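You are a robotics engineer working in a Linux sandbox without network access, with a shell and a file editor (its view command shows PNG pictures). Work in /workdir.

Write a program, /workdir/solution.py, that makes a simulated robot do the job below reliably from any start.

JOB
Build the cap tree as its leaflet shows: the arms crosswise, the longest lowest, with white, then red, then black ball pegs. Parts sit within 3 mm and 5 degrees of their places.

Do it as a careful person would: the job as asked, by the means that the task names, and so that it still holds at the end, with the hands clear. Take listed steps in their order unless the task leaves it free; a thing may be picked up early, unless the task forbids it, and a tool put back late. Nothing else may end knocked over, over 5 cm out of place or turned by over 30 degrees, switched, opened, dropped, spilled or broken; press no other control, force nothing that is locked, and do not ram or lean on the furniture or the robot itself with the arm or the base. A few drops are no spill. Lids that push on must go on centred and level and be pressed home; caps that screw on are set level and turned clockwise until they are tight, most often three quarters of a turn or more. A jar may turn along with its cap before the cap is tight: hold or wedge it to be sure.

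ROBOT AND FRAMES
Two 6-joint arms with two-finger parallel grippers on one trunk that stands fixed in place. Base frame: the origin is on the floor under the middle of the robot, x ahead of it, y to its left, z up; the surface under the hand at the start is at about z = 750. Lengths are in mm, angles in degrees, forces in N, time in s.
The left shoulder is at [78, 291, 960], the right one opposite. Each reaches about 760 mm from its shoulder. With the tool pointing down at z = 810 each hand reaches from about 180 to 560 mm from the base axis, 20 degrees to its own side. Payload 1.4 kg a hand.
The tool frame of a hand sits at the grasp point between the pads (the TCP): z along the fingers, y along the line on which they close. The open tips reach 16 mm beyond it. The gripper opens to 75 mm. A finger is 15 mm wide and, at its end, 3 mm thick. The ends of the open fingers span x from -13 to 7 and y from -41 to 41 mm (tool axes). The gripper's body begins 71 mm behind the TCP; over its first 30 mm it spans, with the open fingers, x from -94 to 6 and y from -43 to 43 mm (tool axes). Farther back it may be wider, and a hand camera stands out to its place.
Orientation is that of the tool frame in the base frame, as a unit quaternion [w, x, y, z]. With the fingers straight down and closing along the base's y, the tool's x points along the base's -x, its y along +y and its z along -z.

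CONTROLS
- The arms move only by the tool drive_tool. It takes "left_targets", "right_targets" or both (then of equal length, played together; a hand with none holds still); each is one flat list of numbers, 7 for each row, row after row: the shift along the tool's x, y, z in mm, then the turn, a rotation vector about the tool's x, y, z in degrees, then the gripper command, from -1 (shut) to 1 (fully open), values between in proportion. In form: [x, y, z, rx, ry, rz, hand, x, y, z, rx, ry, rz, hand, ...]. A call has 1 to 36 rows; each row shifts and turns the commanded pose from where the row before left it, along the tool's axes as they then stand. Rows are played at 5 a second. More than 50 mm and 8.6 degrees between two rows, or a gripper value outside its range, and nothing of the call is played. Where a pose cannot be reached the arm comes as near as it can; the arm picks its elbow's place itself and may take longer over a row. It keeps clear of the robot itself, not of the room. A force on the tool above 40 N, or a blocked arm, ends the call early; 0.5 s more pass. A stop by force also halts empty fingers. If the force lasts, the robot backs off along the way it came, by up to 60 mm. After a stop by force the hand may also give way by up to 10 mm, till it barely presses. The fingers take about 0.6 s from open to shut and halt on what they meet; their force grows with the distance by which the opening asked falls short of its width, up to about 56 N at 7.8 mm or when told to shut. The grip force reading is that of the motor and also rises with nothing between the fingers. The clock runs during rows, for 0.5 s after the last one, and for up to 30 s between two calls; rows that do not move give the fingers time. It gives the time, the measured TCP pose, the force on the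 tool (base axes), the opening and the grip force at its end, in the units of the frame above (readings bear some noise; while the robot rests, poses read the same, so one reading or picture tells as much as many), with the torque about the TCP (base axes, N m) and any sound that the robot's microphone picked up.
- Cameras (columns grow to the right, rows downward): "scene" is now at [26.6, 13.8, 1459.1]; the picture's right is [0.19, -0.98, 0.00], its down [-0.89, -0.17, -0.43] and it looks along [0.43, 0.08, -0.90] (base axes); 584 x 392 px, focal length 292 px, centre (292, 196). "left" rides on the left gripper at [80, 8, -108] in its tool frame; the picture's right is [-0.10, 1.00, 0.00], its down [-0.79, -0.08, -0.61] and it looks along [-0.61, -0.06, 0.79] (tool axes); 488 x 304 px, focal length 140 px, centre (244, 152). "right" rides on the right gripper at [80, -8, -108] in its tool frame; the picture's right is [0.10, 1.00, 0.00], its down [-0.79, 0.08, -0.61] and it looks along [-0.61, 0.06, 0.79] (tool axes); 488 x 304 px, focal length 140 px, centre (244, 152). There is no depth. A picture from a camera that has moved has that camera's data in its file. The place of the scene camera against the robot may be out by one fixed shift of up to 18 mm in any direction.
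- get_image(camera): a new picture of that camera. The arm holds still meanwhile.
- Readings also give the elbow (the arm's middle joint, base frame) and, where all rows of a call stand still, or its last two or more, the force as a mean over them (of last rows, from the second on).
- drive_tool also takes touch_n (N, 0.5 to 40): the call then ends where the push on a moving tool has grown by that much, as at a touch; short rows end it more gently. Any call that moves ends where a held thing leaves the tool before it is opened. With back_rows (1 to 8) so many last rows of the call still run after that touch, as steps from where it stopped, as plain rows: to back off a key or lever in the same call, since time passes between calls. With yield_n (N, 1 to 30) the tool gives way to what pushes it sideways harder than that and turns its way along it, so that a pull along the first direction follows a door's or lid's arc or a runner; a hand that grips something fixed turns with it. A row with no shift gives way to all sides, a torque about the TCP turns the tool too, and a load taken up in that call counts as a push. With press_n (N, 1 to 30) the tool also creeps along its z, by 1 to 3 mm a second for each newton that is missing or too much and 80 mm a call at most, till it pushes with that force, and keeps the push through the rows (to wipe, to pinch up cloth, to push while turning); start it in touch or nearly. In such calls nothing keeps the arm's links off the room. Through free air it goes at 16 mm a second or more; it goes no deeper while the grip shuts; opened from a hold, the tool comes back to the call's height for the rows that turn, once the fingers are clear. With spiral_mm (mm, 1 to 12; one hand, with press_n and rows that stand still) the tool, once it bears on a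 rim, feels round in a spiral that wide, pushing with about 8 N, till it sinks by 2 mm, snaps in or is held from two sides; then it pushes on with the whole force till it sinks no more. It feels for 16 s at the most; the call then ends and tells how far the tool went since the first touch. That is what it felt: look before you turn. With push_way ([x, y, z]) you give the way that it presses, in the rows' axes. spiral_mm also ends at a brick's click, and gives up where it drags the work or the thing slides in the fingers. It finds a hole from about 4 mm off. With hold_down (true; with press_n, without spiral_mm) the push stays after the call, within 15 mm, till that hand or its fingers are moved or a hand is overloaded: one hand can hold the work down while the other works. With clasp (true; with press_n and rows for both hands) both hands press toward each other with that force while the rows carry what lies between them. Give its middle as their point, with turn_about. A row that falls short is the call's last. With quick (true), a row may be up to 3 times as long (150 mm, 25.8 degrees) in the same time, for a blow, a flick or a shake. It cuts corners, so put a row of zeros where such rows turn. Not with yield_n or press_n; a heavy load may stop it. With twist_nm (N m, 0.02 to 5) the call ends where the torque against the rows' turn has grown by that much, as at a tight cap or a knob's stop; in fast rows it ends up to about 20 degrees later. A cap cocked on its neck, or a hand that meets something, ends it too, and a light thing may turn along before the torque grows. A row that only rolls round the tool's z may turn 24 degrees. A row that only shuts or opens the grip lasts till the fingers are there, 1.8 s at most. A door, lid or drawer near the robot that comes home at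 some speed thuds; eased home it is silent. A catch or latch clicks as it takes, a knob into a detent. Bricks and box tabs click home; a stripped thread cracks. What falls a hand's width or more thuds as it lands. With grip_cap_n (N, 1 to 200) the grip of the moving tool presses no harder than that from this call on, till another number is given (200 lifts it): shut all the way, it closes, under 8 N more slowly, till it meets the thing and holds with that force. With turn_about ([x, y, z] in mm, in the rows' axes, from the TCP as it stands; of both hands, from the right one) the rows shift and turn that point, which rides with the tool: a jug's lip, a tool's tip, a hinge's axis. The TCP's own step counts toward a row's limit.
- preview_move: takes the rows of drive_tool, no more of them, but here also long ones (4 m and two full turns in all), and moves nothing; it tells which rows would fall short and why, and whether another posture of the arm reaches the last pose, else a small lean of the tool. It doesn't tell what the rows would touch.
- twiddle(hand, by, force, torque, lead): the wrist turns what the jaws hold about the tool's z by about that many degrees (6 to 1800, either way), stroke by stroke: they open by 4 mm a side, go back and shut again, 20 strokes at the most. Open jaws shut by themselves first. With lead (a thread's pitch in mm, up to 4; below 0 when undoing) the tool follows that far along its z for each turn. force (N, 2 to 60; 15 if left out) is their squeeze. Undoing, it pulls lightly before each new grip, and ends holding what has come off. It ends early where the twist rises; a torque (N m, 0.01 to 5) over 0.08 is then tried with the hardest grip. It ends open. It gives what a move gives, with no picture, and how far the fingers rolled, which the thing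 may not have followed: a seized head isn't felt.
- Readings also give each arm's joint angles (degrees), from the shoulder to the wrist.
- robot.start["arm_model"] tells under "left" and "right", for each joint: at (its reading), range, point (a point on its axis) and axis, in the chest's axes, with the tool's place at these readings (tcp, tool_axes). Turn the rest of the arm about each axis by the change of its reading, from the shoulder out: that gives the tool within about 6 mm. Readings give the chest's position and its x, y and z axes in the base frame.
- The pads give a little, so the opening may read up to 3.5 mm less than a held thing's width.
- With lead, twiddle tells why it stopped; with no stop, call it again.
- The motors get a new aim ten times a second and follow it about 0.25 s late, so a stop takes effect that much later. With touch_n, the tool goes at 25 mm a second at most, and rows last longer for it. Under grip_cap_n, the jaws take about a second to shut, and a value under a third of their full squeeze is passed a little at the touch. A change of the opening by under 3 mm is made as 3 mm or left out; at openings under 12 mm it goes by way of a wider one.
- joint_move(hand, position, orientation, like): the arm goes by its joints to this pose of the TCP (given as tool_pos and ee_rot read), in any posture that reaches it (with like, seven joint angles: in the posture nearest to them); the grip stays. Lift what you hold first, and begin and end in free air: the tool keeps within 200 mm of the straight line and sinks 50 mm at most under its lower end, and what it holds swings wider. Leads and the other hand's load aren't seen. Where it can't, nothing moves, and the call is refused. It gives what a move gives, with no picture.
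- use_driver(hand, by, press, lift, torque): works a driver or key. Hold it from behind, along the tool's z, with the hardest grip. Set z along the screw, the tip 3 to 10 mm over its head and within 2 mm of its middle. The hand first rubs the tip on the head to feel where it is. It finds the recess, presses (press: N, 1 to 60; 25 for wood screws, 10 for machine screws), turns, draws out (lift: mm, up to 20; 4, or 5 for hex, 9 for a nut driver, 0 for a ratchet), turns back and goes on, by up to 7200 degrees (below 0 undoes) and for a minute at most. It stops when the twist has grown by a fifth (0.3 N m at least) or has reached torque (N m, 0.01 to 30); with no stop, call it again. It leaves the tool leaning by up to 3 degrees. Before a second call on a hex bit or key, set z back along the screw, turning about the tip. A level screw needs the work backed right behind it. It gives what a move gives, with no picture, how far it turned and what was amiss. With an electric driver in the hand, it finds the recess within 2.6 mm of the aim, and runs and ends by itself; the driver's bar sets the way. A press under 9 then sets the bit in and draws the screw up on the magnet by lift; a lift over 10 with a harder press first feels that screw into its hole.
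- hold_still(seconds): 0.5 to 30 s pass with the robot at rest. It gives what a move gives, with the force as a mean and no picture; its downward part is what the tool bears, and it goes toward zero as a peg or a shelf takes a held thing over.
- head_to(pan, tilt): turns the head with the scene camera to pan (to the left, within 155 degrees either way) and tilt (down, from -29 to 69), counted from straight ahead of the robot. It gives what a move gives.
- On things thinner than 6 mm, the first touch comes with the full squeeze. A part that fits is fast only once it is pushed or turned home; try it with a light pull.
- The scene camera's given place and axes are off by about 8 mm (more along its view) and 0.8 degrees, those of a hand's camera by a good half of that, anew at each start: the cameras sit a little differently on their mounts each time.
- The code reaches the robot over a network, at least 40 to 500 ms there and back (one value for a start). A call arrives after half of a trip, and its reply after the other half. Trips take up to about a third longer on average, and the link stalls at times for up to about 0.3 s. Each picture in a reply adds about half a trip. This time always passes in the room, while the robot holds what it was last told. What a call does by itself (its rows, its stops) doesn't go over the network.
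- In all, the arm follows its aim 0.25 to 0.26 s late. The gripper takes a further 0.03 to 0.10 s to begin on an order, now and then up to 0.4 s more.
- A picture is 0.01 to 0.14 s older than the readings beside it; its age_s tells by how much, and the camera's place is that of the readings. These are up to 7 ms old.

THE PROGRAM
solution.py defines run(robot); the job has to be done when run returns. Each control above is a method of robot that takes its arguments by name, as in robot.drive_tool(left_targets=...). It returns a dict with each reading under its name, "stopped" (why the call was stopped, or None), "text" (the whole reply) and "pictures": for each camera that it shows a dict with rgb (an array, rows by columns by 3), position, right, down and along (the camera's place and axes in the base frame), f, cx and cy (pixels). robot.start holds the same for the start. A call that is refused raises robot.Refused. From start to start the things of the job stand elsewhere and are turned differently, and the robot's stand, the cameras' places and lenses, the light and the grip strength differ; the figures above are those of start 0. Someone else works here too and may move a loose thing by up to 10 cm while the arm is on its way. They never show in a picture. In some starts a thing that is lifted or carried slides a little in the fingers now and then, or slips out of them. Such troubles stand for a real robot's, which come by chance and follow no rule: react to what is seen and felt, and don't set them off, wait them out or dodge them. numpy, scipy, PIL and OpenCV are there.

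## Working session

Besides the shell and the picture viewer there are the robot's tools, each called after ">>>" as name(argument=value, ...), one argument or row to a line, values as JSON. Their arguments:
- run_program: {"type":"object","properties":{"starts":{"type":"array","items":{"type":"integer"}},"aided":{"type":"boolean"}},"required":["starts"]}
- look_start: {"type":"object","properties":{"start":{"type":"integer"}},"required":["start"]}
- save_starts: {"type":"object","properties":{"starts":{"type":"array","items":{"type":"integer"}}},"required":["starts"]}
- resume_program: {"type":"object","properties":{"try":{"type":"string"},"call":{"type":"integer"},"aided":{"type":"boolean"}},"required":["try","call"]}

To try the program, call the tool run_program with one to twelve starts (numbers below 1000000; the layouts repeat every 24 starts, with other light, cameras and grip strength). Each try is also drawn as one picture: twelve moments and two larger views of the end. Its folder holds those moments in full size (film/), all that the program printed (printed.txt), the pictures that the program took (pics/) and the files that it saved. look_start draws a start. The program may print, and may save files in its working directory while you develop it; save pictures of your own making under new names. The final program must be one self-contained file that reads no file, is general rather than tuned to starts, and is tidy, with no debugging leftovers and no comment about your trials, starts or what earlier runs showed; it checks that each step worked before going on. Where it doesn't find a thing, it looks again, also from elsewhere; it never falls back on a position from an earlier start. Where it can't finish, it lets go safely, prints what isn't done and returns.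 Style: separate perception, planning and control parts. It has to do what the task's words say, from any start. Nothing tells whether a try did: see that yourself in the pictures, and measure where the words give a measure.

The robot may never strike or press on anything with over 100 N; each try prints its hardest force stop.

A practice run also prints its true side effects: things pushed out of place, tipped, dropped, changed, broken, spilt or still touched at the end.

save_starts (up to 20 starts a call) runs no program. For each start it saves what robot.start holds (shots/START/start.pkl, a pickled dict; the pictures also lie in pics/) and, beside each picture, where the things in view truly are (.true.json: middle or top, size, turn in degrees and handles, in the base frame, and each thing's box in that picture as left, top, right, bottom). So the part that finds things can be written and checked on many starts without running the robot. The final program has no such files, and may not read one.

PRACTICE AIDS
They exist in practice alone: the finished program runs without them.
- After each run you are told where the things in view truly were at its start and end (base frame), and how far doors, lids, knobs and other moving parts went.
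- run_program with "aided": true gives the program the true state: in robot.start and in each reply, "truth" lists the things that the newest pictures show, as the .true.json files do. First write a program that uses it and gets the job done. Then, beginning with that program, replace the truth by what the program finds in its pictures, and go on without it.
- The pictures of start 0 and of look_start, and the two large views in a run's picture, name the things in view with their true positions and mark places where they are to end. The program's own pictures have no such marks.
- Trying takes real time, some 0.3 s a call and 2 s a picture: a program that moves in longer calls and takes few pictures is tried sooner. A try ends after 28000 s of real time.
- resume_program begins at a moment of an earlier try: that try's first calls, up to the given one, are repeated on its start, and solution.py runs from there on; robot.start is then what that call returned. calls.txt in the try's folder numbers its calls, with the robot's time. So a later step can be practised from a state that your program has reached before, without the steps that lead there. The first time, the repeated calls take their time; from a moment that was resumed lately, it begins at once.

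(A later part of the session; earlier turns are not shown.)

>>> run_program(
  starts=[75,81,83,84,96,97,98,99,100,101],
  aided=true,
)

```text
start 75: the program ran to its end; ended at 807 s after 480 calls; force stops 0; side effects: none; picture: runs/029_start75/film.png
truly, at the start (base frame, mm): tree foot middle [433.0, 41.0, 819.0], turned 172.0 degrees; long arm middle [528.0, 275.0, 765.0], turned -3.0 degrees; ball peg middle [381.0, -92.0, 790.0], turned -93.0 degrees; ball peg middle [448.0, -171.0, 790.0], turned -93.0 degrees; trunk block middle [681.0, 98.0, 810.0], turned -145.0 degrees; medium arm middle [532.0, 339.0, 765.0], turned -3.0 degrees; ball peg middle [558.0, -153.0, 788.0], turned 135.0 degrees; ball peg middle [388.0, -232.0, 788.0], turned -145.0 degrees; trunk block middle [654.0, -151.0, 810.0], turned 41.0 degrees; short arm middle [525.0, 193.0, 765.0], turned -176.0 degrees; ball peg middle [453.0, -238.0, 788.0], turned 61.0 degrees; ball peg middle [453.0, -97.0, 790.0], turned -93.0 degrees; tree top middle [595.0, -232.0, 796.0], turned 4.0 degrees; box lid middle [663.0, 558.0, 850.0], turned -88.0 degrees; baseball cap middle [672.0, 564.0, 799.0], its own corners [[523.0, 630.0, 765.0], [533.0, 480.0, 763.0], [743.0, 488.0, 765.0], [800.0, 657.0, 812.0]], 68% lying open; baseball cap middle [694.0, 555.0, 824.0], its own corners [[565.0, 634.0, 788.0], [565.0, 491.0, 777.0], [773.0, 480.0, 810.0], [770.0, 616.0, 832.0]], 71% lying open
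truly, at the end (base frame, mm): tree foot middle [432.0, 40.0, 819.0], turned 173.0 degrees; long arm middle [432.0, 40.0, 855.0], turned -7.0 degrees; ball peg middle [575.0, 22.0, 879.0], turned -110.0 degrees; ball peg middle [290.0, 59.0, 879.0], turned -156.0 degrees; trunk block middle [433.0, 40.0, 1000.0], turned -97.0 degrees; medium arm middle [432.0, 41.0, 941.0], turned -97.0 degrees; ball peg middle [417.0, -73.0, 965.0], turned -169.0 degrees; ball peg middle [446.0, 154.0, 965.0], turned -162.0 degrees; trunk block middle [432.0, 40.0, 914.0], turned 83.0 degrees; short arm middle [433.0, 40.0, 1027.0], turned 173.0 degrees; ball peg middle [350.0, 51.0, 1051.0], turned 153.0 degrees; ball peg middle [516.0, 30.0, 1051.0], turned -125.0 degrees; tree top middle [433.0, 40.0, 1072.0], turned -8.0 degrees; cap brush middle [609.0, -378.0, 766.0], turned -62.0 degrees
truly, parts that move: lint roller roll turns from 0 (shut) to 360 (open) degrees: 0 at the start, 0 to 0 on the way, 0 at the end
The cap tree is built.
pics 127 t 1178

start 81: the program ran to its end; ended at 926 s after 558 calls; force stops 0; side effects: none; picture: runs/029_start81/film.png
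truly, at the start (base frame, mm): tree foot middle [325.0, 141.0, 819.0], turned 171.0 degrees; long arm middle [370.0, 380.0, 765.0], turned -1.0 degrees; ball peg middle [236.0, 8.0, 790.0], turned -91.0 degrees; ball peg middle [202.0, -128.0, 788.0], turned 45.0 degrees; trunk block middle [475.0, 27.0, 810.0], turned 109.0 degrees; medium arm middle [371.0, 445.0, 765.0], turned -1.0 degrees; ball peg middle [307.0, -127.0, 788.0], turned -171.0 degrees; ball peg middle [385.0, -137.0, 788.0], turned 167.0 degrees; trunk block middle [450.0, -47.0, 810.0], turned 72.0 degrees; short arm middle [368.0, 315.0, 765.0], turned -1.0 degrees; ball peg middle [378.0, -70.0, 790.0], turned -91.0 degrees; ball peg middle [308.0, 6.0, 790.0], turned -91.0 degrees; tree top middle [463.0, -116.0, 796.0], turned 80.0 degrees; cap tree board middle [365.0, 170.0, 761.0], turned -91.0 degrees; cap brush middle [459.0, -278.0, 766.0], turned -62.0 degrees; cap tree leaflet middle [676.0, 71.0, 883.0], turned -90.0 degrees
truly, at the end (base frame, mm): tree foot middle [323.0, 142.0, 819.0], turned 172.0 degrees; long arm middle [324.0, 142.0, 855.0], turned -98.0 degrees; ball peg middle [304.0, -1.0, 879.0], turned 168.0 degrees; ball peg middle [343.0, 284.0, 879.0], turned -128.0 degrees; trunk block middle [323.0, 142.0, 914.0], turned 81.0 degrees; medium arm middle [323.0, 142.0, 941.0], turned -9.0 degrees; ball peg middle [211.0, 160.0, 965.0], turned -85.0 degrees; ball peg middle [436.0, 125.0, 965.0], turned 157.0 degrees; trunk block middle [323.0, 142.0, 1000.0], turned 171.0 degrees; short arm middle [323.0, 142.0, 1027.0], turned 81.0 degrees; ball peg middle [311.0, 59.0, 1051.0], turned -72.0 degrees; ball peg middle [336.0, 225.0, 1051.0], turned 4.0 degrees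; tree top middle [323.0, 142.0, 1072.0], turned 81.0 degrees; lint roller roll middle [472.0, -457.0, 776.0], turned to 0.0 degrees (shut 0.0, open 360.0); lint roller middle [465.0, -508.0, 776.0], turned 82.0 degrees; cap brush middle [459.0, -278.0, 766.0], turned -62.0 degrees
truly, parts that move: lint roller roll turns from 0 (shut) to 360 (open) degrees: 0 at the start, 0 to 0 on the way, 0 at the end
The cap tree is built.
pics 152 t 1363

start 83: the program ran to its end; ended at 957 s after 598 calls; force stops 0; side effects: none; picture: runs/029_start83/film.png
truly, at the start (base frame, mm): tree foot middle [401.0, 50.0, 819.0], turned 162.0 degrees; long arm middle [515.0, 280.0, 765.0], turned 0.0 degrees; ball peg middle [389.0, -246.0, 780.0], turned -62.0 degrees; ball peg middle [462.0, -170.0, 790.0], turned -90.0 degrees; trunk block middle [657.0, -35.0, 810.0], turned 151.0 degrees; medium arm middle [515.0, 345.0, 765.0], turned 0.0 degrees; ball peg middle [534.0, -95.0, 790.0], turned -90.0 degrees; ball peg middle [578.0, -203.0, 788.0], turned -92.0 degrees; trunk block middle [608.0, -117.0, 810.0], turned -11.0 degrees; short arm middle [515.0, 215.0, 765.0], turned 0.0 degrees; ball peg middle [488.0, -238.0, 788.0], turned -12.0 degrees; ball peg middle [332.0, -158.0, 780.0], turned 27.0 degrees; tree top middle [659.0, -217.0, 796.0], turned -176.0 degrees; cap tree board middle [515.0, 70.0, 761.0], turned -90.0 degrees
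truly, at the end (base frame, mm): tree foot middle [402.0, 50.0, 819.0], turned 162.0 degrees; long arm middle [402.0, 50.0, 855.0], turned -108.0 degrees; ball peg middle [447.0, 187.0, 879.0], turned 13.0 degrees; ball peg middle [358.0, -87.0, 879.0], turned 1.0 degrees; trunk block middle [402.0, 50.0, 914.0], turned 162.0 degrees; medium arm middle [402.0, 50.0, 941.0], turned -18.0 degrees; ball peg middle [294.0, 85.0, 965.0], turned -118.0 degrees; ball peg middle [510.0, 15.0, 965.0], turned -27.0 degrees; trunk block middle [402.0, 50.0, 1000.0], turned 72.0 degrees; short arm middle [402.0, 50.0, 1027.0], turned 73.0 degrees; ball peg middle [377.0, -30.0, 1051.0], turned 11.0 degrees; ball peg middle [427.0, 130.0, 1051.0], turned -14.0 degrees; tree top middle [402.0, 50.0, 1072.0], turned 162.0 degrees; cap brush middle [609.0, -378.0, 766.0], turned -62.0 degrees
truly, parts that move: lint roller roll turns from 0 (shut) to 360 (open) degrees: 0 at the start, 0 to 0 on the way, 0 at the end
Misplaced: the top slipped out of the fingers.
The cap tree is built.
pics 160 t 1379

start 84: the program ran to its end; ended at 1079 s after 616 calls; force stops 0; side effects: none; picture: runs/029_start84/film.png
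truly, at the start (base frame, mm): tree foot middle [474.0, 23.0, 819.0], turned -80.0 degrees; long arm middle [515.0, 265.0, 765.0], turned -2.0 degrees; ball peg middle [380.0, -106.0, 790.0], turned -92.0 degrees; ball peg middle [416.0, -236.0, 788.0], turned 0.0 degrees; trunk block middle [655.0, -11.0, 810.0], turned -143.0 degrees; medium arm middle [479.0, 355.0, 765.0], turned 17.0 degrees; ball peg middle [524.0, -110.0, 790.0], turned -92.0 degrees; ball peg middle [346.0, -222.0, 788.0], turned -130.0 degrees; trunk block middle [656.0, -133.0, 810.0], turned 150.0 degrees; short arm middle [513.0, 200.0, 765.0], turned -2.0 degrees; ball peg middle [558.0, -241.0, 788.0], turned -65.0 degrees; ball peg middle [481.0, -260.0, 770.0], turned 148.0 degrees; tree top middle [627.0, -223.0, 796.0], turned -92.0 degrees; box lid middle [663.0, 558.0, 850.0], turned -88.0 degrees; baseball cap middle [672.0, 564.0, 799.0], its own corners [[523.0, 630.0, 765.0], [533.0, 480.0, 763.0], [743.0, 488.0, 765.0], [800.0, 657.0, 812.0]], 68% lying open; baseball cap middle [669.0, 564.0, 796.0], its own corners [[533.0, 636.0, 756.0], [539.0, 482.0, 756.0], [747.0, 503.0, 764.0], [748.0, 638.0, 766.0]], 70% lying open
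truly, at the end (base frame, mm): tree foot middle [435.0, 31.0, 819.0], turned -57.0 degrees; long arm middle [435.0, 31.0, 855.0], turned -57.0 degrees; ball peg middle [357.0, 152.0, 879.0], turned -124.0 degrees; ball peg middle [513.0, -90.0, 879.0], turned 63.0 degrees; trunk block middle [435.0, 31.0, 914.0], turned -57.0 degrees; medium arm middle [435.0, 31.0, 941.0], turned 33.0 degrees; ball peg middle [339.0, -30.0, 965.0], turned -20.0 degrees; ball peg middle [531.0, 92.0, 965.0], turned -69.0 degrees; trunk block middle [435.0, 31.0, 1000.0], turned -57.0 degrees; short arm middle [435.0, 31.0, 1027.0], turned -57.0 degrees; ball peg middle [481.0, -39.0, 1051.0], turned 12.0 degrees; ball peg middle [389.0, 101.0, 1051.0], turned 88.0 degrees; tree top middle [435.0, 31.0, 1072.0], turned -57.0 degrees; cap brush middle [609.0, -378.0, 766.0], turned -62.0 degrees
truly, parts that move: lint roller roll turns from 0 (shut) to 360 (open) degrees: 0 at the start, 0 to 0 on the way, 0 at the end
Trouble: the red peg is not seen in the hand.
The cap tree is built.
pics 160 t 1628

start 96: the program ran to its end; ended at 1155 s after 735 calls; force stops 0; side effects: none; picture: runs/029_start96/film.png
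truly, at the start (base frame, mm): tree foot middle [343.0, 88.0, 819.0], turned 94.0 degrees; long arm middle [365.0, 330.0, 765.0], turned 0.0 degrees; ball peg middle [241.0, -175.0, 788.0], turned 180.0 degrees; ball peg middle [299.0, -159.0, 788.0], turned -15.0 degrees; trunk block middle [539.0, 105.0, 810.0], turned 120.0 degrees; medium arm middle [365.0, 395.0, 765.0], turned 0.0 degrees; ball peg middle [384.0, -45.0, 790.0], turned -90.0 degrees; ball peg middle [182.0, -102.0, 780.0], turned 139.0 degrees; trunk block middle [454.0, -180.0, 810.0], turned 5.0 degrees; short arm middle [365.0, 265.0, 765.0], turned 0.0 degrees; ball peg middle [590.0, -109.0, 766.0], turned -59.0 degrees; ball peg middle [312.0, -45.0, 790.0], turned -90.0 degrees; tree top middle [517.0, -189.0, 796.0], turned -179.0 degrees; cap tree board middle [365.0, 120.0, 761.0], turned -90.0 degrees; cap brush middle [459.0, -328.0, 766.0], turned -62.0 degrees; lint roller roll middle [472.0, -507.0, 776.0], turned to 0.0 degrees (shut 0.0, open 360.0)
truly, at the end (base frame, mm): tree foot middle [342.0, 87.0, 819.0], turned 96.0 degrees; long arm middle [342.0, 87.0, 855.0], turned 6.0 degrees; ball peg middle [485.0, 101.0, 879.0], turned -105.0 degrees; ball peg middle [199.0, 73.0, 879.0], turned -118.0 degrees; trunk block middle [342.0, 87.0, 1000.0], turned 96.0 degrees; medium arm middle [342.0, 86.0, 941.0], turned -84.0 degrees; ball peg middle [354.0, -27.0, 965.0], turned -135.0 degrees; ball peg middle [329.0, 200.0, 965.0], turned -117.0 degrees; trunk block middle [342.0, 87.0, 914.0], turned 6.0 degrees; short arm middle [342.0, 87.0, 1027.0], turned 6.0 degrees; ball peg middle [259.0, 78.0, 1051.0], turned -169.0 degrees; ball peg middle [426.0, 96.0, 1051.0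], turned -92.0 degrees; tree top middle [342.0, 87.0, 1072.0], turned -83.0 degrees; lint roller roll middle [472.0, -507.0, 776.0], turned to 0.0 degrees (shut 0.0, open 360.0); cap brush middle [459.0, -328.0, 766.0], turned -62.0 degrees; lint roller middle [465.0, -558.0, 776.0], turned 82.0 degrees
truly, parts that move: lint roller roll turns from 0 (shut) to 360 (open) degrees: 0 at the start, 0 to 0 on the way, 0 at the end
The cap tree is built.
pics 185 t 1785

start 97: the program ran to its end; ended at 1114 s after 601 calls; force stops 0; side effects: none; picture: runs/029_start97/film.png
truly, at the start (base frame, mm): tree foot middle [476.0, 143.0, 819.0], turned -94.0 degrees; long arm middle [515.0, 380.0, 765.0], turned 0.0 degrees; ball peg middle [334.0, 2.0, 780.0], turned -143.0 degrees; ball peg middle [477.0, -159.0, 780.0], turned 39.0 degrees; trunk block middle [686.0, 115.0, 810.0], turned -32.0 degrees; medium arm middle [515.0, 445.0, 765.0], turned 0.0 degrees; ball peg middle [391.0, -145.0, 780.0], turned -76.0 degrees; ball peg middle [534.0, 5.0, 790.0], turned 23.0 degrees; trunk block middle [640.0, -30.0, 810.0], turned -90.0 degrees; short arm middle [550.0, 291.0, 765.0], turned 179.0 degrees; ball peg middle [591.0, -147.0, 780.0], turned 75.0 degrees; ball peg middle [462.0, 5.0, 790.0], turned -90.0 degrees; tree top middle [661.0, -92.0, 796.0], turned 158.0 degrees; lint roller middle [615.0, -508.0, 776.0], turned 82.0 degrees; lint roller roll middle [622.0, -457.0, 776.0], turned to 0.0 degrees (shut 0.0, open 360.0); cap brush middle [609.0, -278.0, 766.0], turned -62.0 degrees
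truly, at the end (base frame, mm): tree foot middle [439.0, 145.0, 819.0], turned -70.0 degrees; long arm middle [439.0, 145.0, 855.0], turned 19.0 degrees; ball peg middle [576.0, 192.0, 879.0], turned -151.0 degrees; ball peg middle [303.0, 97.0, 879.0], turned 130.0 degrees; trunk block middle [439.0, 145.0, 1000.0], turned 19.0 degrees; medium arm middle [439.0, 144.0, 941.0], turned -71.0 degrees; ball peg middle [401.0, 252.0, 965.0], turned -55.0 degrees; ball peg middle [477.0, 37.0, 965.0], turned -17.0 degrees; trunk block middle [439.0, 145.0, 914.0], turned -70.0 degrees; short arm middle [439.0, 145.0, 1027.0], turned -161.0 degrees; ball peg middle [359.0, 117.0, 1051.0], turned 62.0 degrees; ball peg middle [518.0, 172.0, 1051.0], turned 174.0 degrees; tree top middle [439.0, 144.0, 1072.0], turned -161.0 degrees; lint roller roll middle [622.0, -457.0, 776.0], turned to 0.0 degrees (shut 0.0, open 360.0); lint roller middle [615.0, -508.0, 776.0], turned 82.0 degrees
truly, parts that move: lint roller roll turns from 0 (shut) to 360 (open) degrees: 0 at the start, 0 to 0 on the way, 0 at the end
Misplaced: the white peg is not where it was.
Misplaced: the short arm slipped out of the fingers.
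The cap tree is built.
pics 162 t 1632

start 98: the program ran to its end; ended at 1078 s after 615 calls; force stops 0; side effects: tree peg black0 on the floor; picture: runs/029_start98/film.png
truly, at the start (base frame, mm): tree foot middle [487.0, 66.0, 819.0], turned -91.0 degrees; long arm middle [471.0, 276.0, 765.0], turned -1.0 degrees; ball peg middle [286.0, -246.0, 780.0], turned -98.0 degrees; ball peg middle [585.0, -137.0, 788.0], turned 58.0 degrees; trunk block middle [632.0, 96.0, 810.0], turned 142.0 degrees; medium arm middle [472.0, 341.0, 765.0], turned -1.0 degrees; ball peg middle [484.0, -99.0, 790.0], turned -91.0 degrees; ball peg middle [339.0, -172.0, 790.0], turned -91.0 degrees; trunk block middle [421.0, -319.0, 767.0], turned -174.0 degrees; short arm middle [470.0, 211.0, 765.0], turned -1.0 degrees; ball peg middle [524.0, -192.0, 788.0], turned 178.0 degrees; ball peg middle [368.0, -257.0, 780.0], turned 74.0 degrees; tree top middle [597.0, -231.0, 796.0], turned 133.0 degrees; cap tree board middle [467.0, 66.0, 761.0], turned -91.0 degrees; cap brush middle [559.0, -378.0, 766.0], turned -62.0 degrees
truly, at the end (base frame, mm): tree foot middle [446.0, 73.0, 819.0], turned -69.0 degrees; long arm middle [446.0, 73.0, 855.0], turned -69.0 degrees; ball peg middle [394.0, 207.0, 879.0], turned 26.0 degrees; ball peg middle [498.0, -61.0, 880.0], turned 106.0 degrees; trunk block middle [446.0, 73.0, 914.0], turned -159.0 degrees; medium arm middle [446.0, 73.0, 941.0], turned 21.0 degrees; ball peg middle [340.0, 32.0, 965.0], turned -87.0 degrees; ball peg middle [553.0, 114.0, 965.0], turned -20.0 degrees; trunk block middle [446.0, 74.0, 1000.0], turned -69.0 degrees; short arm middle [446.0, 74.0, 1027.0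], turned -69.0 degrees; ball peg middle [367.0, -216.0, 16.0], turned -87.0 degrees; ball peg middle [416.0, 153.0, 1051.0], turned 78.0 degrees; tree top middle [446.0, 74.0, 1072.0], turned 111.0 degrees; cap brush middle [559.0, -378.0, 766.0], turned -62.0 degrees; lint roller roll middle [572.0, -557.0, 776.0], turned to 0.0 degrees (shut 0.0, open 360.0); box lid middle [613.0, 558.0, 850.0], turned -88.0 degrees
truly, parts that move: lint roller roll turns from 0 (shut) to 360 (open) degrees: 0 at the start, 0 to 0 on the way, 0 at the end
Misplaced: the black peg slipped out of the fingers.
Misplaced: not found: black peg.
Misplaced: not found: black peg.
Misplaced: not found: black peg.
Misplaced: not found: black peg.
Misplaced: not found: black peg.
Misplaced: not found: black peg.
Misplaced: not found: black peg.
Misplaced: not found: black peg.
Not done: black peg.
pics 175 t 1540

start 99: the program ran to its end; ended at 716 s after 533 calls; force stops 0; side effects: none; picture: runs/029_start99/film.png
truly, at the start (base frame, mm): tree foot middle [433.0, 41.0, 819.0], turned 172.0 degrees; long arm middle [528.0, 274.0, 765.0], turned -3.0 degrees; ball peg middle [381.0, -92.0, 790.0], turned -93.0 degrees; ball peg middle [448.0, -171.0, 790.0], turned -93.0 degrees; trunk block middle [681.0, 98.0, 810.0], turned -145.0 degrees; medium arm middle [532.0, 339.0, 765.0], turned -3.0 degrees; ball peg middle [558.0, -153.0, 788.0], turned 135.0 degrees; ball peg middle [388.0, -232.0, 788.0], turned -145.0 degrees; trunk block middle [654.0, -151.0, 810.0], turned 41.0 degrees; short arm middle [525.0, 192.0, 765.0], turned -176.0 degrees; ball peg middle [453.0, -238.0, 788.0], turned 61.0 degrees; ball peg middle [452.0, -97.0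, 790.0], turned -93.0 degrees; tree top middle [594.0, -233.0, 796.0], turned 4.0 degrees; box lid middle [663.0, 558.0, 850.0], turned -88.0 degrees; baseball cap middle [672.0, 564.0, 799.0], its own corners [[523.0, 630.0, 765.0], [533.0, 480.0, 763.0], [743.0, 488.0, 765.0], [800.0, 657.0, 812.0]], 68% lying open; baseball cap middle [669.0, 564.0, 796.0], its own corners [[533.0, 636.0, 756.0], [539.0, 482.0, 756.0], [747.0, 503.0, 764.0], [748.0, 638.0, 766.0]], 70% lying open
truly, at the end (base frame, mm): tree foot middle [433.0, 40.0, 819.0], turned 173.0 degrees; long arm middle [433.0, 40.0, 855.0], turned -7.0 degrees; ball peg middle [575.0, 21.0, 879.0], turned -102.0 degrees; ball peg middle [290.0, 58.0, 879.0], turned -71.0 degrees; trunk block middle [432.0, 40.0, 1000.0], turned -96.0 degrees; medium arm middle [432.0, 40.0, 941.0], turned -96.0 degrees; ball peg middle [420.0, -73.0, 965.0], turned 119.0 degrees; ball peg middle [445.0, 153.0, 965.0], turned -167.0 degrees; trunk block middle [432.0, 40.0, 914.0], turned 83.0 degrees; short arm middle [432.0, 40.0, 1027.0], turned 173.0 degrees; ball peg middle [348.0, 50.0, 1051.0], turned 176.0 degrees; ball peg middle [516.0, 31.0, 1051.0], turned -135.0 degrees; tree top middle [432.0, 40.0, 1072.0], turned 83.0 degrees; cap brush middle [609.0, -378.0, 766.0], turned -62.0 degrees
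truly, parts that move: lint roller roll turns from 0 (shut) to 360 (open) degrees: 0 at the start, 0 to 0 on the way, 0 at the end
Misplaced: the top slipped out of the fingers.
The cap tree is built.
pics 143 t 1106

start 100: the program ran to its end; ended at 1316 s after 800 calls; force stops 0; side effects: none; picture: runs/029_start100/film.png
truly, at the start (base frame, mm): tree foot middle [386.0, 62.0, 819.0], turned 100.0 degrees; long arm middle [465.0, 280.0, 765.0], turned 0.0 degrees; ball peg middle [340.0, -95.0, 790.0], turned -90.0 degrees; ball peg middle [412.0, -170.0, 790.0], turned -90.0 degrees; trunk block middle [525.0, -11.0, 810.0], turned 124.0 degrees; medium arm middle [451.0, 372.0, 765.0], turned -166.0 degrees; ball peg middle [702.0, -107.0, 766.0], turned 71.0 degrees; ball peg middle [340.0, -170.0, 790.0], turned -90.0 degrees; trunk block middle [586.0, -172.0, 810.0], turned -96.0 degrees; short arm middle [465.0, 215.0, 765.0], turned 0.0 degrees; ball peg middle [575.0, -358.0, 766.0], turned 43.0 degrees; ball peg middle [360.0, -229.0, 788.0], turned -160.0 degrees; tree top middle [573.0, -280.0, 772.0], turned 70.0 degrees; cap tree board middle [465.0, 70.0, 761.0], turned -90.0 degrees; cap brush middle [554.0, -389.0, 766.0], turned -56.0 degrees
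truly, at the end (base frame, mm): tree foot middle [385.0, 62.0, 819.0], turned 102.0 degrees; long arm middle [385.0, 62.0, 855.0], turned -77.0 degrees; ball peg middle [354.0, 203.0, 879.0], turned -48.0 degrees; ball peg middle [416.0, -78.0, 879.0], turned -90.0 degrees; trunk block middle [385.0, 62.0, 914.0], turned 102.0 degrees; medium arm middle [385.0, 62.0, 941.0], turned -167.0 degrees; ball peg middle [273.0, 37.0, 965.0], turned -112.0 degrees; ball peg middle [496.0, 87.0, 965.0], turned -47.0 degrees; trunk block middle [385.0, 62.0, 1000.0], turned -78.0 degrees; short arm middle [385.0, 62.0, 1027.0], turned -79.0 degrees; ball peg middle [401.0, -20.0, 1051.0], turned -23.0 degrees; ball peg middle [368.0, 144.0, 1051.0], turned -150.0 degrees; tree top middle [385.0, 62.0, 1072.0], turned 11.0 degrees; cap brush middle [552.0, -390.0, 766.0], turned -53.0 degrees; lint roller roll middle [572.0, -557.0, 776.0], turned to 0.0 degrees (shut 0.0, open 360.0); box lid middle [613.0, 558.0, 850.0], turned -88.0 degrees
truly, parts that move: lint roller roll turns from 0 (shut) to 360 (open) degrees: 0 at the start, 0 to 0 on the way, 0 at the end
Misplaced: not found: black peg.
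Misplaced: not found: black peg.
Misplaced: not found: black peg.
Trouble: the white peg does not sit right.
Shifted: the red peg lies otherwise than thought.
Misplaced: the top slipped out of the fingers.
Misplaced: the top slipped out of the fingers.
Misplaced: no way to bring the top to its place.
Misplaced: no way to bring the top to its place.
Misplaced: the top slipped out of the fingers.
The cap tree is built.
pics 234 t 1797

start 101: the program ran to its end; ended at 1189 s after 680 calls; force stops 0; side effects: none; picture: runs/029_start101/film.png
truly, at the start (base frame, mm): tree foot middle [340.0, 63.0, 819.0], turned 91.0 degrees; long arm middle [362.0, 280.0, 765.0], turned 0.0 degrees; ball peg middle [238.0, -95.0, 790.0], turned -90.0 degrees; ball peg middle [376.0, -369.0, 766.0], turned -149.0 degrees; trunk block middle [579.0, -75.0, 767.0], turned 30.0 degrees; medium arm middle [388.0, 432.0, 757.0], turned 4.0 degrees; ball peg middle [382.0, -95.0, 790.0], turned -90.0 degrees; ball peg middle [217.0, -229.0, 788.0], turned 114.0 degrees; trunk block middle [277.0, -234.0, 810.0], turned -8.0 degrees; short arm middle [362.0, 215.0, 765.0], turned 0.0 degrees; ball peg middle [459.0, -101.0, 788.0], turned 115.0 degrees; ball peg middle [310.0, -95.0, 790.0], turned -90.0 degrees; tree top middle [447.0, -197.0, 796.0], turned 62.0 degrees; cap tree board middle [363.0, 70.0, 761.0], turned -90.0 degrees; cap brush middle [459.0, -378.0, 766.0], turned -62.0 degrees
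truly, at the end (base frame, mm): tree foot middle [339.0, 63.0, 819.0], turned 92.0 degrees; long arm middle [340.0, 63.0, 855.0], turned 2.0 degrees; ball peg middle [483.0, 69.0, 879.0], turned 38.0 degrees; ball peg middle [196.0, 57.0, 879.0], turned -159.0 degrees; trunk block middle [339.0, 63.0, 1000.0], turned -88.0 degrees; medium arm middle [340.0, 63.0, 941.0], turned -87.0 degrees; ball peg middle [334.0, 177.0, 965.0], turned -144.0 degrees; ball peg middle [346.0, -51.0, 965.0], turned 28.0 degrees; trunk block middle [340.0, 63.0, 914.0], turned -88.0 degrees; short arm middle [339.0, 63.0, 1027.0], turned 2.0 degrees; ball peg middle [255.0, 60.0, 1051.0], turned 78.0 degrees; ball peg middle [423.0, 66.0, 1051.0], turned -131.0 degrees; tree top middle [339.0, 63.0, 1072.0], turned 93.0 degrees; box lid middle [513.0, 558.0, 850.0], turned -88.0 degrees; cap brush middle [462.0, -380.0, 766.0], turned -67.0 degrees; lint roller roll middle [472.0, -557.0, 776.0], turned to 0.0 degrees (shut 0.0, open 360.0)
truly, parts that move: lint roller roll turns from 0 (shut) to 360 (open) degrees: 0 at the start, 0 to 0 on the way, 0 at the end
Trouble: the medium arm is not seen in the hand.
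Shifted: the medium arm has slid in the fingers.
Misplaced: the block is not where it was.
The cap tree is built.
pics 179 t 1741
```

```bash
cd /workdir && python3 sm.py 029 | cut -c1-230; grep -h "lengthwise" runs/029_*/log.txt | awk '{ if ($3>1 && ($2>3||$2<-3)) n++; t++} END{print n,t}'; for r in runs/029_*; do grep -H -A1 "lengthwise" $r/log.txt | grep -B1 prefer | cut -c6-150; done | grep -v "^--" | head -60
```

```text
029_start100 
   [not found: black peg @12] 
   [not found: black peg @19] sa:l4.6S la:l0.3 bb:l0.2 wp:r0.0 x wp:l0.0 x x x 
   [the white peg does not sit right @84] wp:l0.0 ma:l1.7 bb:r0.1 x rp:r8.0S rp:l0.2 x rp:r1.4 
   [the red peg lies otherwise than thought @131] rp:r1.0 x sa:l1.1 tt:r3.1 
   [the top slipped out of the fingers @158] tt:r20.2S 
   [the top slipped out of the fingers @168] 
   [no way to bring the top to its place @175] 
   [no way to bring the top to its place @180] tt:r36.9 (re top here @188) tt:r16.6 bp:l0.7 bp:r4.9 x x x 
   TRUE yaw 0.4/0.5 0.6/0.3 -0.6/-0.5 tilt 0 unmatched 0 foot 0.9 
   TRUE strict 0.0 0.0 1.4 1.2 0.0 0.0 1.5 1.5 0.0 0.1 0.7 1.5 | n=12 worst 2.0mm 2.3deg
029_start101 sa:l4.5S la:l0.3 x bb:r0.0 wp:l0.0 x wp:r1.2 ma:l19.0S ma:l11.8S 
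   [the medium arm is not seen in the hand @66] ma:l4.3S 
   [the medium arm has slid in the fingers @67] ma:l4.2S ma:l0.6 bb:r7.6S bb:r0.6 
   [the block is not where it was @85] bb:r7.3S bb:r1.7 rp:r2.2 rp:r0.8 sa:l1.5 tt:r0.5 bp:r0.4 x bp:r2.7 x x x 
   TRUE yaw 0.4/-0.1 1.0/-0.1 0.0/-0.6 tilt 0 unmatched 0 foot 0.5 
   TRUE strict 1.0 1.0 1.1 1.4 1.0 0.0 1.1 3.1 0.0 0.1 0.5 0.5 | n=12 worst 2.2mm 1.4deg
029_start75 la:l0.2 bb:r1.2 wp:l0.5 sa:l4.4S wp:r0.0 ma:l0.9 bb:l2.0 rp:l0.8 rp:r0.0 sa:l1.1 tt:r0.7 bp:r0.5 bp:r4.7 
   TRUE yaw -0.4/-0.3 -0.3/-0.2 -0.2/-0.3 tilt 0 unmatched 0 foot 0.8 
   TRUE strict 0.0 0.0 0.7 1.8 1.0 1.0 1.0 1.2 1.0 1.0 1.6 0.8 | n=12 worst 2.7mm 2.0deg
029_start81 sa:l8.4S bp:l4.3S la:l0.3 x bb:l0.0 x wp:l2.6 x wp:r0.4 x x x ma:l0.5 x bb:l0.1 rp:l0.0 rp:l0.1 sa:r1.8 tt:r0.7 bp:r0.4 bp:l1.0 
   TRUE yaw 0.2/1.0 -0.8/-0.0 -0.6/-0.3 tilt 0 unmatched 0 foot -0.1 
   TRUE strict 1.0 0.0 0.8 1.2 0.0 0.0 2.4 1.2 0.0 0.1 0.6 1.4 | n=12 worst 2.8mm 1.7deg
029_start83 sa:r9.3S la:l0.2 x x x bb:l1.4 wp:r1.8 wp:r0.0 ma:l0.3 bb:r0.6 rp:r0.0 rp:r1.1 x sa:r1.7 tt:r0.6 
   [the top slipped out of the fingers @112] tt:r5.0S tt:r1.4 x bp:r0.7 bp:l1.5 
   TRUE yaw 0.0/-0.2 0.0/-0.3 0.6/0.2 tilt 0 unmatched 0 foot 1.0 
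   TRUE strict 0.0 0.0 0.7 0.7 0.0 0.0 0.7 0.7 0.0 0.1 1.1 1.1 | n=12 worst 1.3mm 1.5deg
029_start84 ff:l0.0 bb:r4.4S rp:r3.5S x x (re red peg @28) 
   [slid @28] 
   [the red peg is not seen in the hand @32] rp:r5.0S x la:l0.2 bb:l1.2 wp:l0.0 x wp:r0.0 x ma:l1.8 bb:r0.1 rp:r0.7 rp:l0.5 sa:l2.0 tt:r1.0 bp:r1.4 bp:r2.3 
   TRUE yaw -0.2/-0.4 -0.6/-0.1 0.3/0.1 tilt 0 unmatched 0 foot 0.6 
   TRUE strict 0.0 0.0 0.7 0.7 0.0 0.0 1.3 1.3 0.0 0.1 0.7 0.7 | n=12 worst 1.8mm 1.4deg
029_start96 bb:l3.6S la:l0.2 bb:r0.0 x x x wp:l0.0 x x x x x x x x x x x x wp:l0.0 x x x ma:l0.5 bb:r0.1 rp:r3.3 rp:l7.9S rp:l0.5 sa:l4.0 tt:r0.5 bp:r8.6S bp:r4.7 x x x bp:r1.1 
   TRUE yaw -0.4/-0.5 0.3/-0.4 0.2/-0.1 tilt 0 unmatched 0 foot 1.0 
   TRUE strict 0.0 0.0 1.2 1.2 1.0 0.0 0.8 1.2 0.0 0.1 0.7 0.8 | n=12 worst 2.5mm 1.0deg
029_start97 ff:l0.0 bb:l3.5S la:l0.3 bb:r3.3 wp:l0.0 wp:r0.0 
   [the white peg is not where it was @45] wp:r1.2 ma:l0.5 bb:l0.0 rp:l0.0 x x x rp:r1.8 sa:l2.3 
   [the short arm slipped out of the fingers @114] sa:l3.1 tt:r1.9 bp:r1.7 bp:l2.8 x x x 
   TRUE yaw -0.8/-0.4 -0.5/0.1 -0.9/-0.0 tilt 0 unmatched 0 foot -0.1 
   TRUE strict 0.0 0.0 2.9 1.5 1.0 0.0 1.1 1.4 0.0 1.0 1.4 1.8 | n=12 worst 2.3mm 1.6deg
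029_start98 ff:l0.0 sa:l5.2S la:l0.4 bb:l0.2 wp:r0.0 wp:l0.5 x x x x ma:l0.5 bb:r1.7 rp:l0.5 rp:r1.7 sa:l2.0 tt:r1.2 bp:l1.3 x bp:r1.7 
   [the black peg slipped out of the fingers @134] 
   [not found: black peg @139] 
   [not found: black peg @144] 
   TRUE yaw 0.2/-0.8 0.1/-0.9 tilt 0 unmatched 0 foot 1.1 
   TRUE strict 0.0 0.0 0.8 0.8 0.0 1.0 0.8 0.7 1.0 1.0 1.7 | n=11 worst 3.4mm 1.6deg
029_start99 la:l0.3 bb:r1.2 wp:l0.5 x x wp:r0.0 sa:l4.5S ma:l0.9 bb:l2.1 rp:l0.8 rp:r0.0 sa:l1.4 x tt:r0.7 
   [the top slipped out of the fingers @103] tt:r1.7 x bp:r0.8 bp:r5.4 
   TRUE yaw -0.4/-0.7 0.7/0.4 0.5/-0.1 tilt 0 unmatched 0 foot 1.8 
   TRUE strict 0.0 1.0 1.8 0.7 1.0 1.0 2.0 1.0 1.0 1.0 1.7 1.4 | n=12 worst 3.5mm 1.8deg
20 310
029_start101/log.txt:   lengthwise 122 14.62
029_start101/log.txt-   prefer 56.7 0.71 / 23.9 0.68 [-122.2   -5.2   -3.1   -0.1   -0.8    0.2]

029_start101/log.txt:   lengthwise -130 1.71
029_start101/log.txt-   prefer -0.1 0.55 / 0.0 0.00 [129.9   4.8   0.9   0.    0.    0. ]

029_start101/log.txt:   lengthwise 130 2.00
029_start101/log.txt-   prefer 0.0 0.00 / 8.0 0.74 [-132.6   -0.8   -0.7   -0.    -0.4    0.2]
029_start81/log.txt:   lengthwise 87 1.29
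029_start81/log.txt-   prefer 44.8 0.86 / 6.4 0.53 [-13.8 -85.9   0.9  -0.4  -0.   -0.2]

029_start81/log.txt:   lengthwise 87 1.19
029_start81/log.txt-   prefer 45.7 0.84 / 8.1 0.53 [-12.4 -85.8  -0.8  -0.    0.2  -0.2]

029_start81/log.txt:   lengthwise 88 1.67
029_start81/log.txt-   prefer 46.8 0.84 / 7.6 0.51 [-11.9 -86.8   0.5  -0.5   0.2   0.3]

029_start81/log.txt:   lengthwise 80 1.59
029_start81/log.txt-   prefer 48.5 0.86 / 0.2 0.46 [-11.5 -79.3   0.2  -0.9   0.1  -0.1]
029_start83/log.txt:   lengthwise 81 1.14
029_start83/log.txt-   prefer 10.6 0.69 / -5.5 0.40 [-81.   -2.9   4.    1.4   1.6   0.8]

029_start83/log.txt:   lengthwise 113 1.14
029_start83/log.txt-   prefer 34.0 0.88 / 10.5 0.66 [-107.3   33.5   -0.2    0.    -0.2    0. ]

029_start83/log.txt:   lengthwise 82 1.80
029_start83/log.txt-   prefer 43.4 0.67 / 11.3 0.56 [-24.4 -77.3   1.6  -0.7  -0.4  -0.1]

029_start83/log.txt:   lengthwise 82 2.31
029_start83/log.txt-   prefer 40.3 0.64 / 10.0 0.54 [-24.3 -78.8   1.8  -0.3   0.6  -0.1]

029_start83/log.txt:   lengthwise 82 1.54
029_start83/log.txt-   prefer 40.2 0.65 / 14.3 0.58 [-23.7 -77.8   1.4  -0.9  -0.6   0.1]

029_start83/log.txt:   lengthwise 82 2.07
029_start83/log.txt-   prefer 39.6 0.64 / 11.9 0.56 [-24.  -77.5   1.8  -0.6  -0.1  -0.1]
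029_start97/log.txt:   lengthwise 125 2.16
029_start97/log.txt-   prefer 30.9 0.72 / -6.9 0.42 [-118.3  -43.7    1.2    1.9    0.1    1.4]
029_start98/log.txt:   lengthwise 125 3.14
029_start98/log.txt-   prefer 32.2 0.72 / -8.1 0.42 [-35.  121.1   4.3   2.   -1.4   2. ]

029_start98/log.txt:   lengthwise 127 7.77
029_start98/log.txt-   prefer 46.0 0.84 / -6.9 0.41 [-50.1 116.2  -2.8  -1.7  -0.5   0.2]

029_start98/log.txt:   lengthwise 127 8.15
029_start98/log.txt-   prefer 45.8 0.83 / -3.0 0.44 [-45.9 118.3  -3.4  -1.3  -0.7  -1.2]

029_start98/log.txt:   lengthwise 126 8.34
029_start98/log.txt-   prefer 45.3 0.83 / -6.7 0.42 [-45.3 116.8   4.5   1.3   0.5  -0.9]

029_start98/log.txt:   lengthwise 125 8.40
029_start98/log.txt-   prefer 46.9 0.84 / -7.1 0.42 [-46.3 116.6   5.5   1.5   0.5  -0.6]
```

```bash
cd /workdir && grep -n "TROUBLE" runs/029_start98/log.txt | head -2; n=$(grep -n "TROUBLE" runs/029_start98/log.txt | head -1 | cut -d: -f1); sed -n $((n-26)),$((n+2))p runs/029_start98/log.txt | cut -c1-170; cat src/j_arms.py
```

```text
1056:TROUBLE the black peg slipped out of the fingers
1069:TROUBLE not found: black peg
play left 6 {} lag [-1.5  0.3 -2.9 -0.2 -0.1 -0.1] F [-2.5 -0.2 -2. ] gap 55.10 False
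look 131 left t1246 reg 0.73 bb:74/90 la:72/77 ff:62/98 ma:85/88 sa:65/84 bb:67/99 bb:79/95 tt:83/77 rp:75/90 rp:80/95 bp:69/66 bp:82/82
   recapture black peg here 12.2 0.83 best 12.1 0.83 c0.83 [ 1.1 -1.3 -0.7 -0.6  1.  -0.2] False
   after black peg off [ 2.3 -3.3 -1.7 -0.6  0.8 -0. ] bt 0.1 true 0 relerr [ 2.6 -3.5 -1.2  0.2  0.8]
PLAN bp 1.7
MOVE black peg [ 523.  -196.4  799.8] right cost 1.7 direct griptilt 50 op 55 z [ 71. -28. -65.] [ 61.  46. -64.]
play right 3 {} lag [-2.6  0.  -1.1 -0.1 -0.4 -0. ] F [-0.5  1.1 -0.3] gap 55.00 False
play left 13 {} lag [-1.8 -2.1 -2.  -0.3  0.1  0.2] F [-1.9 -0.3 -1. ] gap 55.10 False
play right 20 {} lag [-0.1 -0.5 -0.3 -0.2 -0.2  0. ] F [ 0.3 -0.1  0.3] gap 55.00 False
look 132 right t1254 reg 0.75 bb:78/62 la:81/61 wp:84/79 bp:85/76
   recapture black peg here 15.9 0.86 best 16.3 0.90 c0.75 [ 0.4 -0.3  0.1  1.2  2.7 -2.9] False
   confirm q0.86 c0.76 black peg [ 522.4 -196.7  799.8] tilt 0 err [ 0.8 -0.3  0.3 -0.   0.4]
play right 4 {} lag [ 0.1  0.2 -0.6 -0.3 -0.4  0.2] F [-1.9 -0.7  0.7] gap 55.00 False
look 133 right t1256 reg 0.70 bb:69/67 la:76/82 wp:90/77 bp:86/67
   recapture black peg here 19.4 0.87 best 20.0 0.88 c0.68 [-0.5  0.   0.2  0.9  0.8  0.2] False
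   confirm q0.87 c0.68 black peg [ 522.2 -196.7  799.8] tilt 0 err [ 0.7 -0.4  0.3 -0.   0.4]
play right 3 {} lag [-0.  -0.4  0.4  0.1 -0.1  0.1] F [-2.1 -1.2  0. ] gap 55.00 False
play right 1 {} lag [ 0.  -0.8  1.1  0.3 -0.3 -0.1] F [ 0.3  0.1 -0.9] gap 55.00 False
play right 1 {} lag [-0.5  0.   1.4  0.1 -0.1 -0.1] F [ 2.   0.9 -0.6] gap 55.00 False
play right 3 {} lag [-0.3 -0.5  1.2 -0.  -0.5 -0.2] F [-0.3  0.1  0.2] gap 35.90 False
play right 3 {} lag [-0.6 -1.7  2.2  0.  -0.5 -0.3] F [-0.1 -0.4 -1.6] gap 35.90 False
look 134 right t1263 reg 0.74 bb:76/69 la:72/57 wp:96/83
   recapture black peg here 18.7 0.89 best 18.7 0.89 c0.54 [-0.5 -0.5  0.6  0.3 -0.4 -0. ] False
   held black peg [ 522.1 -197.2  824.4] tilt 0 err [ 0.5 -0.8  0.9 -0.  -0.5]
   local black peg [-15.  -75.   -0.3]
play right 25 {} lag [-41.9 104.9  51.8   3.3   5.1  33.7] F [-1.7 -1.2 -1.7] gap 0.00 stopped in row 15 (right hand): the held thing left the tool; the commanded pose is
TROUBLE the black peg slipped out of the fingers
play right 17 {} lag [ 0.  -0.2  0.1  0.1 -0.1  0. ] F [0.8 1.2 0.3] gap 0.00 False
look 135 scene t1273 reg 0.72 bb:79/98 la:74/74 ff:66/92 ma:62/64 sa:78/73 bb:66/23 bb:87/94 tt:79/93 rp:76/95 wp:74/94 wp:61/93 bp:85/74
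# =============================================================================
# Control: the arms
# =============================================================================

# Only where the arm has met something do its soft joints trail by more than this (mm, degrees) with this force (N).
BUMP_LAG, BUMP_FORCE = np.array([9.0, 3.0]), 7.0
# Friction alone strains a free arm less than this; more means that a stop has shifted the robot's command.
FREE_STRAIN = 0.4


class Trouble(Exception):
    """A step did not go as planned."""


class Misplaced(Trouble):
    """A thing is not where it was believed to be."""


class Shifted(Trouble):
    """A thing has been found a little way from where the plan had it."""


class Arm:
    """Moves one hand. Poses given to it are where the tool is truly to be."""

    def __init__(self, robot, belief, hand):
        self.robot, self.belief, self.hand = robot, belief, hand
        self.aim, self.grip, self.force = tool_reading(robot.start, hand), 1.0, np.zeros(3)

    @property
    def tool(self):
        return self.belief.frame(self.hand)

    @property
    def reading(self):
        return forward(self.hand, self.belief.joints[self.hand])[0]

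    @property
    def opening(self):
        return self.belief.opening[self.hand]

    @property
    def upthrust(self):
        return self.force[2]

    @property
    def strain(self):
        """How far the tool trails its command, which counts less where no force shows. Above 1 it has met something."""
        lag = gap_between(self.reading, self.aim, self.reading[:3, 3])
        return (norm(lag.reshape(2, 3), axis=1) / BUMP_LAG).max() * (1 if norm(self.force) > BUMP_FORCE else 0.55)

    def play(self, aims, **options):
        """Send the commanded pose through the aims, a row each. Returns whether it was stopped."""
        for first in range(0, len(aims), 36):
            rows = []
            for aim in aims[first:first + 36]:
                step, self.aim = inv(self.aim) @ aim, aim
                rows += [*step[:3, 3], *rotvec(step[:3, :3]), self.grip]
            reply = self.robot.drive_tool(**{f"{self.hand}_targets": [float(x) for x in rows]}, **options)
            self.belief.read(reply)
            self.force = np.array(reply[f"{self.hand}_ft_force"])
            stopped = reply["stopped"] or any("out of reach" in key for key in reply)
            self.reply = reply  #DBG
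            note("play", self.hand, len(rows) // 7, options, "lag", gap_between(self.reading, self.aim, self.reading[:3, 3]), "F", np.array(reply[self.hand + "_ft_force"]), "gap", self.opening, stopped)  #DBG
            self.aim = self.reading if stopped else self.aim
            self._check_hold()
            if stopped:
                return True
        return False

    def _check_hold(self):
        for body in self.belief.riders(self.hand):
            if self.opening < WIDTH[body.kind] - 6:
                self.belief.forget(body)
                raise Misplaced(f"the {body.name} slipped out of the fingers")

    def follow(self, path, pace):
        """Go along a path of joint angles, at most `pace` mm a row. After a bump, go back some way."""
        if self.strain > FREE_STRAIN:
            self.aim = self.reading
        if self._trace(path, pace) or self.strain > 1:
            reached = norm((path - self.belief.joints[self.hand]) * JOINT_REACH, axis=1).argmin()
            self._trace(np.vstack([inverse(self.hand, self.aim), path[reached::-1][:6]]), 20.0)
            self.aim = self.reading
            raise Trouble(f"the {self.hand} arm met something on its way")

    def _trace(self, path, pace):
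        tools = forward(self.hand, path)[0]
        steps = [max(norm(b[:3, 3] - a[:3, 3]) / pace, norm(rotvec(a[:3, :3].T @ b[:3, :3])) / (pace / 5.5))
                 for a, b in zip(tools, tools[1:])]
        along = np.r_[0, np.cumsum(steps)]
        t = np.linspace(0, 1, int(1.25 * along[-1]) + 3)[1:]
        marks = along[-1] * (t - 0.25 * np.sin(2 * np.pi * t) / (2 * np.pi))
        q = np.stack([np.interp(marks, along, path[:, k]) for k in range(6)], -1)
        return self.play(forward(self.hand, q)[0])

    def _shift_aim(self, step, pace):
        n = int(max(norm(step[:3]) / pace, norm(step[3:]) / (pace / 4))) + 1
        return self.play([twist(step * k / n, self.aim[:3, 3]) @ self.aim for k in range(1, n + 1)])

    def push(self, T, pace):
        """Go straight to a pose nearby, by the difference to where the tool is now; it may touch something."""
        q = self.belief.joints_for(self.hand, T)
        if joint_margin(q) < 0.5:
            raise Trouble(f"the {self.hand} hand does not reach that far")
        return self._shift_aim(gap_between(self.reading, forward(self.hand, q)[0], self.reading[:3, 3]), pace)

    def slide(self, T, pace=10.0):
        """Like `push`, through free room. After a bump, go back."""
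        before, strain = self.reading, self.strain
        if self.push(T, pace) or self.strain > max(1, strain + 0.25):
            self._shift_aim(gap_between(self.aim, before, self.aim[:3, 3]), pace)
            self.aim = self.reading
            raise Trouble(f"the {self.hand} hand met something")

    def settle(self, T, within=0.5, tries=3):
        """Go to a pose nearby and correct for the joints' friction."""
        for _ in range(tries):
            self.slide(T)
            off = gap_between(self.tool, T, T[:3, 3])
            if max(norm(off[:3]), norm(off[3:])) < within or self.strain > 0.7:
                break

    def wiggle(self, radius):
        """Send the command once round a small level circle, and back to its middle."""
        self.play([shifted(self.aim, rot(turn * Z) @ X * radius) for turn in range(0, 361, 45)] + [self.aim])

    def relax(self):
        """Take the command back to where the tool is."""
        self._shift_aim(gap_between(self.aim, self.reading, self.aim[:3, 3]), 10.0)

    def ease_off(self):
        """Take back the command that presses the tool down."""
        self._shift_aim(np.r_[0, 0, max(self.reading[2, 3] - self.aim[2, 3] - 1, 0), 0, 0, 0], 10.0)

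    def set_opening(self, opening):
        self.grip = float(np.clip(2 * opening / FULL_OPENING - 1, -1, 1))
        self.play([self.aim] * 3)
```

```bash
cd /workdir && for s in 100 83 99; do echo == $s; for n in $(grep -n "TROUBLE.*top slipped" runs/029_start$s/log.txt | cut -d: -f1); do sed -n 1,${n}p runs/029_start$s/log.txt | tac | sed '/^MOVE/q' | tac | grep -v "^look\|recapture" | cut -c1-150 | awk 'NR==1 || /gap [0-4]/ || !/^play/' | tail -12; done; done
```

```text
== 100
MOVE top [ 576.6 -272.4  772.3] right cost 3.1 direct griptilt 71 op 65 z [ 25.   8. -96.] [ 88.  35. -32.]
   confirm q0.88 c0.97 top [ 576.4 -272.5  772.3] tilt 80 err [ 6.6  0.2 -0.1 -0.3 -1.5]
   confirm q0.84 c0.96 top [ 576.4 -272.5  772.3] tilt 80 err [ 6.5  0.2 -0.1 -0.2 -1.5]
play right 3 {} lag [ 2.2  1.4 -1.7 -0.   0.   0.5] F [-0.5  0.9 -0.4] gap 46.70 False
play right 3 {} lag [ 3.6  1.7 -0.3 -0.  -0.3  0.4] F [-0.9 -0.2 -1.5] gap 46.70 False
   held top [ 572.7 -273.9  796.7] tilt 79 err [ 5.8 -1.2  1.4 -6.3 -2. ]
   local top [72.9 15.4 -7.1]
play right 36 {} lag [-159.   235.6  191.7  -51.9  -51.5   55.8] F [ 1.   0.3 -0.9] gap 0.00 stopped in row 11 (right hand): the held thing left the t
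TROUBLE the top slipped out of the fingers
MOVE top [ 668.4 -213.2  772.4] right cost 20.2 stop [ 344.1 -430.3  766.6] t82 griptilt 108 op 65 z [ 39.  38. -84.] [ 55.   8. -83.]
   confirm q0.81 c0.82 top [ 667.5 -213.3  772.4] tilt 82 err [ 5.4  1.5  0.2 13.4  0.7]
   confirm q0.78 c0.78 top [ 667.6 -213.3  772.3] tilt 82 err [ 5.6  1.5  0.  12.   0.6]
play right 3 {} lag [-2.1  0.2 -6.  -0.3  0.8  0.1] F [ 0.  -1.2  4.5] gap 47.00 False
play right 3 {} lag [ 1.5  0.4  1.6 -0.1 -0.2  0. ] F [-2.1 -0.5 -2. ] gap 47.00 False
   held top [ 666.8 -213.7  789.3] tilt 82 err [ 5.7  1.1  1.1  9.4 -0.2]
   local top [18.7 70.2  6.3]
play right 22 {} lag [-273.6 -170.9  -17.7   -0.3   -2.6  -34.3] F [ 2.1  0.5 -0.4] gap 0.00 stopped in row 4 (right hand): the held thing left the to
TROUBLE the top slipped out of the fingers
MOVE top [ 667.  -220.1  771.9] right cost 36.9 direct griptilt 80 op 65 z [ 38.  -5. -92.] [ 13.  98. -17.]
   confirm q0.88 c0.94 top [ 666.2 -220.   773.2] tilt 83 err [5.1 0.7 0.9 0.4 1.1]
   confirm q0.86 c0.93 top [ 666.1 -219.9  773.3] tilt 82 err [5.1 0.7 1.  0.6 0.7]
play right 3 {} lag [-4.5 -0.6 -6.9  0.4  1.   0.2] F [-3.9 -0.3  4.5] gap 47.00 False
play right 3 {} lag [ 0.2 -0.7  0.5  0.1 -0.3  0.1] F [ 5.9  2.  -1.3] gap 47.00 False
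   held top [ 666.1 -222.7  788.9] tilt 80 err [ 6.1  1.   1.6 -5.2 -1. ]
   local top [ 65.1 -24.6  -4. ]
play right 29 {} lag [-276.3  214.6  301.3   70.     8.3   14.7] F [ 0.3  0.3 -0.2] gap 0.00 stopped in row 6 (right hand): the held thing left the to
TROUBLE the top slipped out of the fingers
== 83
MOVE top [ 665.5 -207.4  797.9] right cost 0.6 direct griptilt 50 op 65 z [ 69. -33. -64.] [ 56.  52. -65.]
   confirm q0.92 c0.83 top [ 665.5 -207.4  797.9] tilt 0 err [ 5.   0.9 -0.1  0.9  0.1]
   confirm q0.89 c0.74 top [ 665.5 -207.4  798. ] tilt 0 err [ 5.   0.9 -0.1  0.9  0.1]
play right 3 {} lag [-1.5  2.8  0.2 -0.1  0.1  0.3] F [0.  0.2 0.3] gap 46.60 False
play right 3 {} lag [ 1.3  3.4  4.3  0.1 -0.3  0.3] F [-0.1  0.3 -1.3] gap 46.60 False
   held top [ 662.2 -208.4  818.6] tilt 0 err [ 4.7  0.9  0.5  1.5 -0.5]
   local top [-59.6  30.4  -0.1]
play right 34 {} lag [-275.1  240.3  218.8   -0.5   14.1   67.3] F [ 1.9  0.1 -1.1] gap 0.00 stopped in row 7 (right hand): the held thing left the to
TROUBLE the top slipped out of the fingers
== 99
MOVE top [ 602.7 -219.5  798.2] right cost 0.7 direct griptilt 50 op 65 z [ 49.  58. -64.] [ 59.  49. -64.]
   confirm q0.81 c0.80 top [ 602.6 -219.6  798.2] tilt 0 err [7.1 1.5 0.1 1.  0.3]
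   confirm q0.79 c0.72 top [ 602.6 -219.6  798.2] tilt 0 err [7.1 1.5 0.1 1.1 0.3]
play right 3 {} lag [ 0.5  0.9  1.7  0.  -0.2 -0.2] F [-1.5 -0.1 -0.9] gap 46.70 False
play right 3 {} lag [ 1.1  0.8  3.9  0.  -0.4 -0. ] F [-3.   0.4 -0.7] gap 46.70 False
   held top [ 601.8 -219.5  821.8] tilt 0 err [ 6.3  1.6  0.7 -0.4 -0.2]
   local top [ 46.  -44.   -0.8]
play right 29 {} lag [-147.5  204.1  226.3    2.    -4.1   -6.5] F [-0.7 -1.1 -2.4] gap 0.00 stopped in row 7 (right hand): the held thing left the to
TROUBLE the top slipped out of the fingers
```

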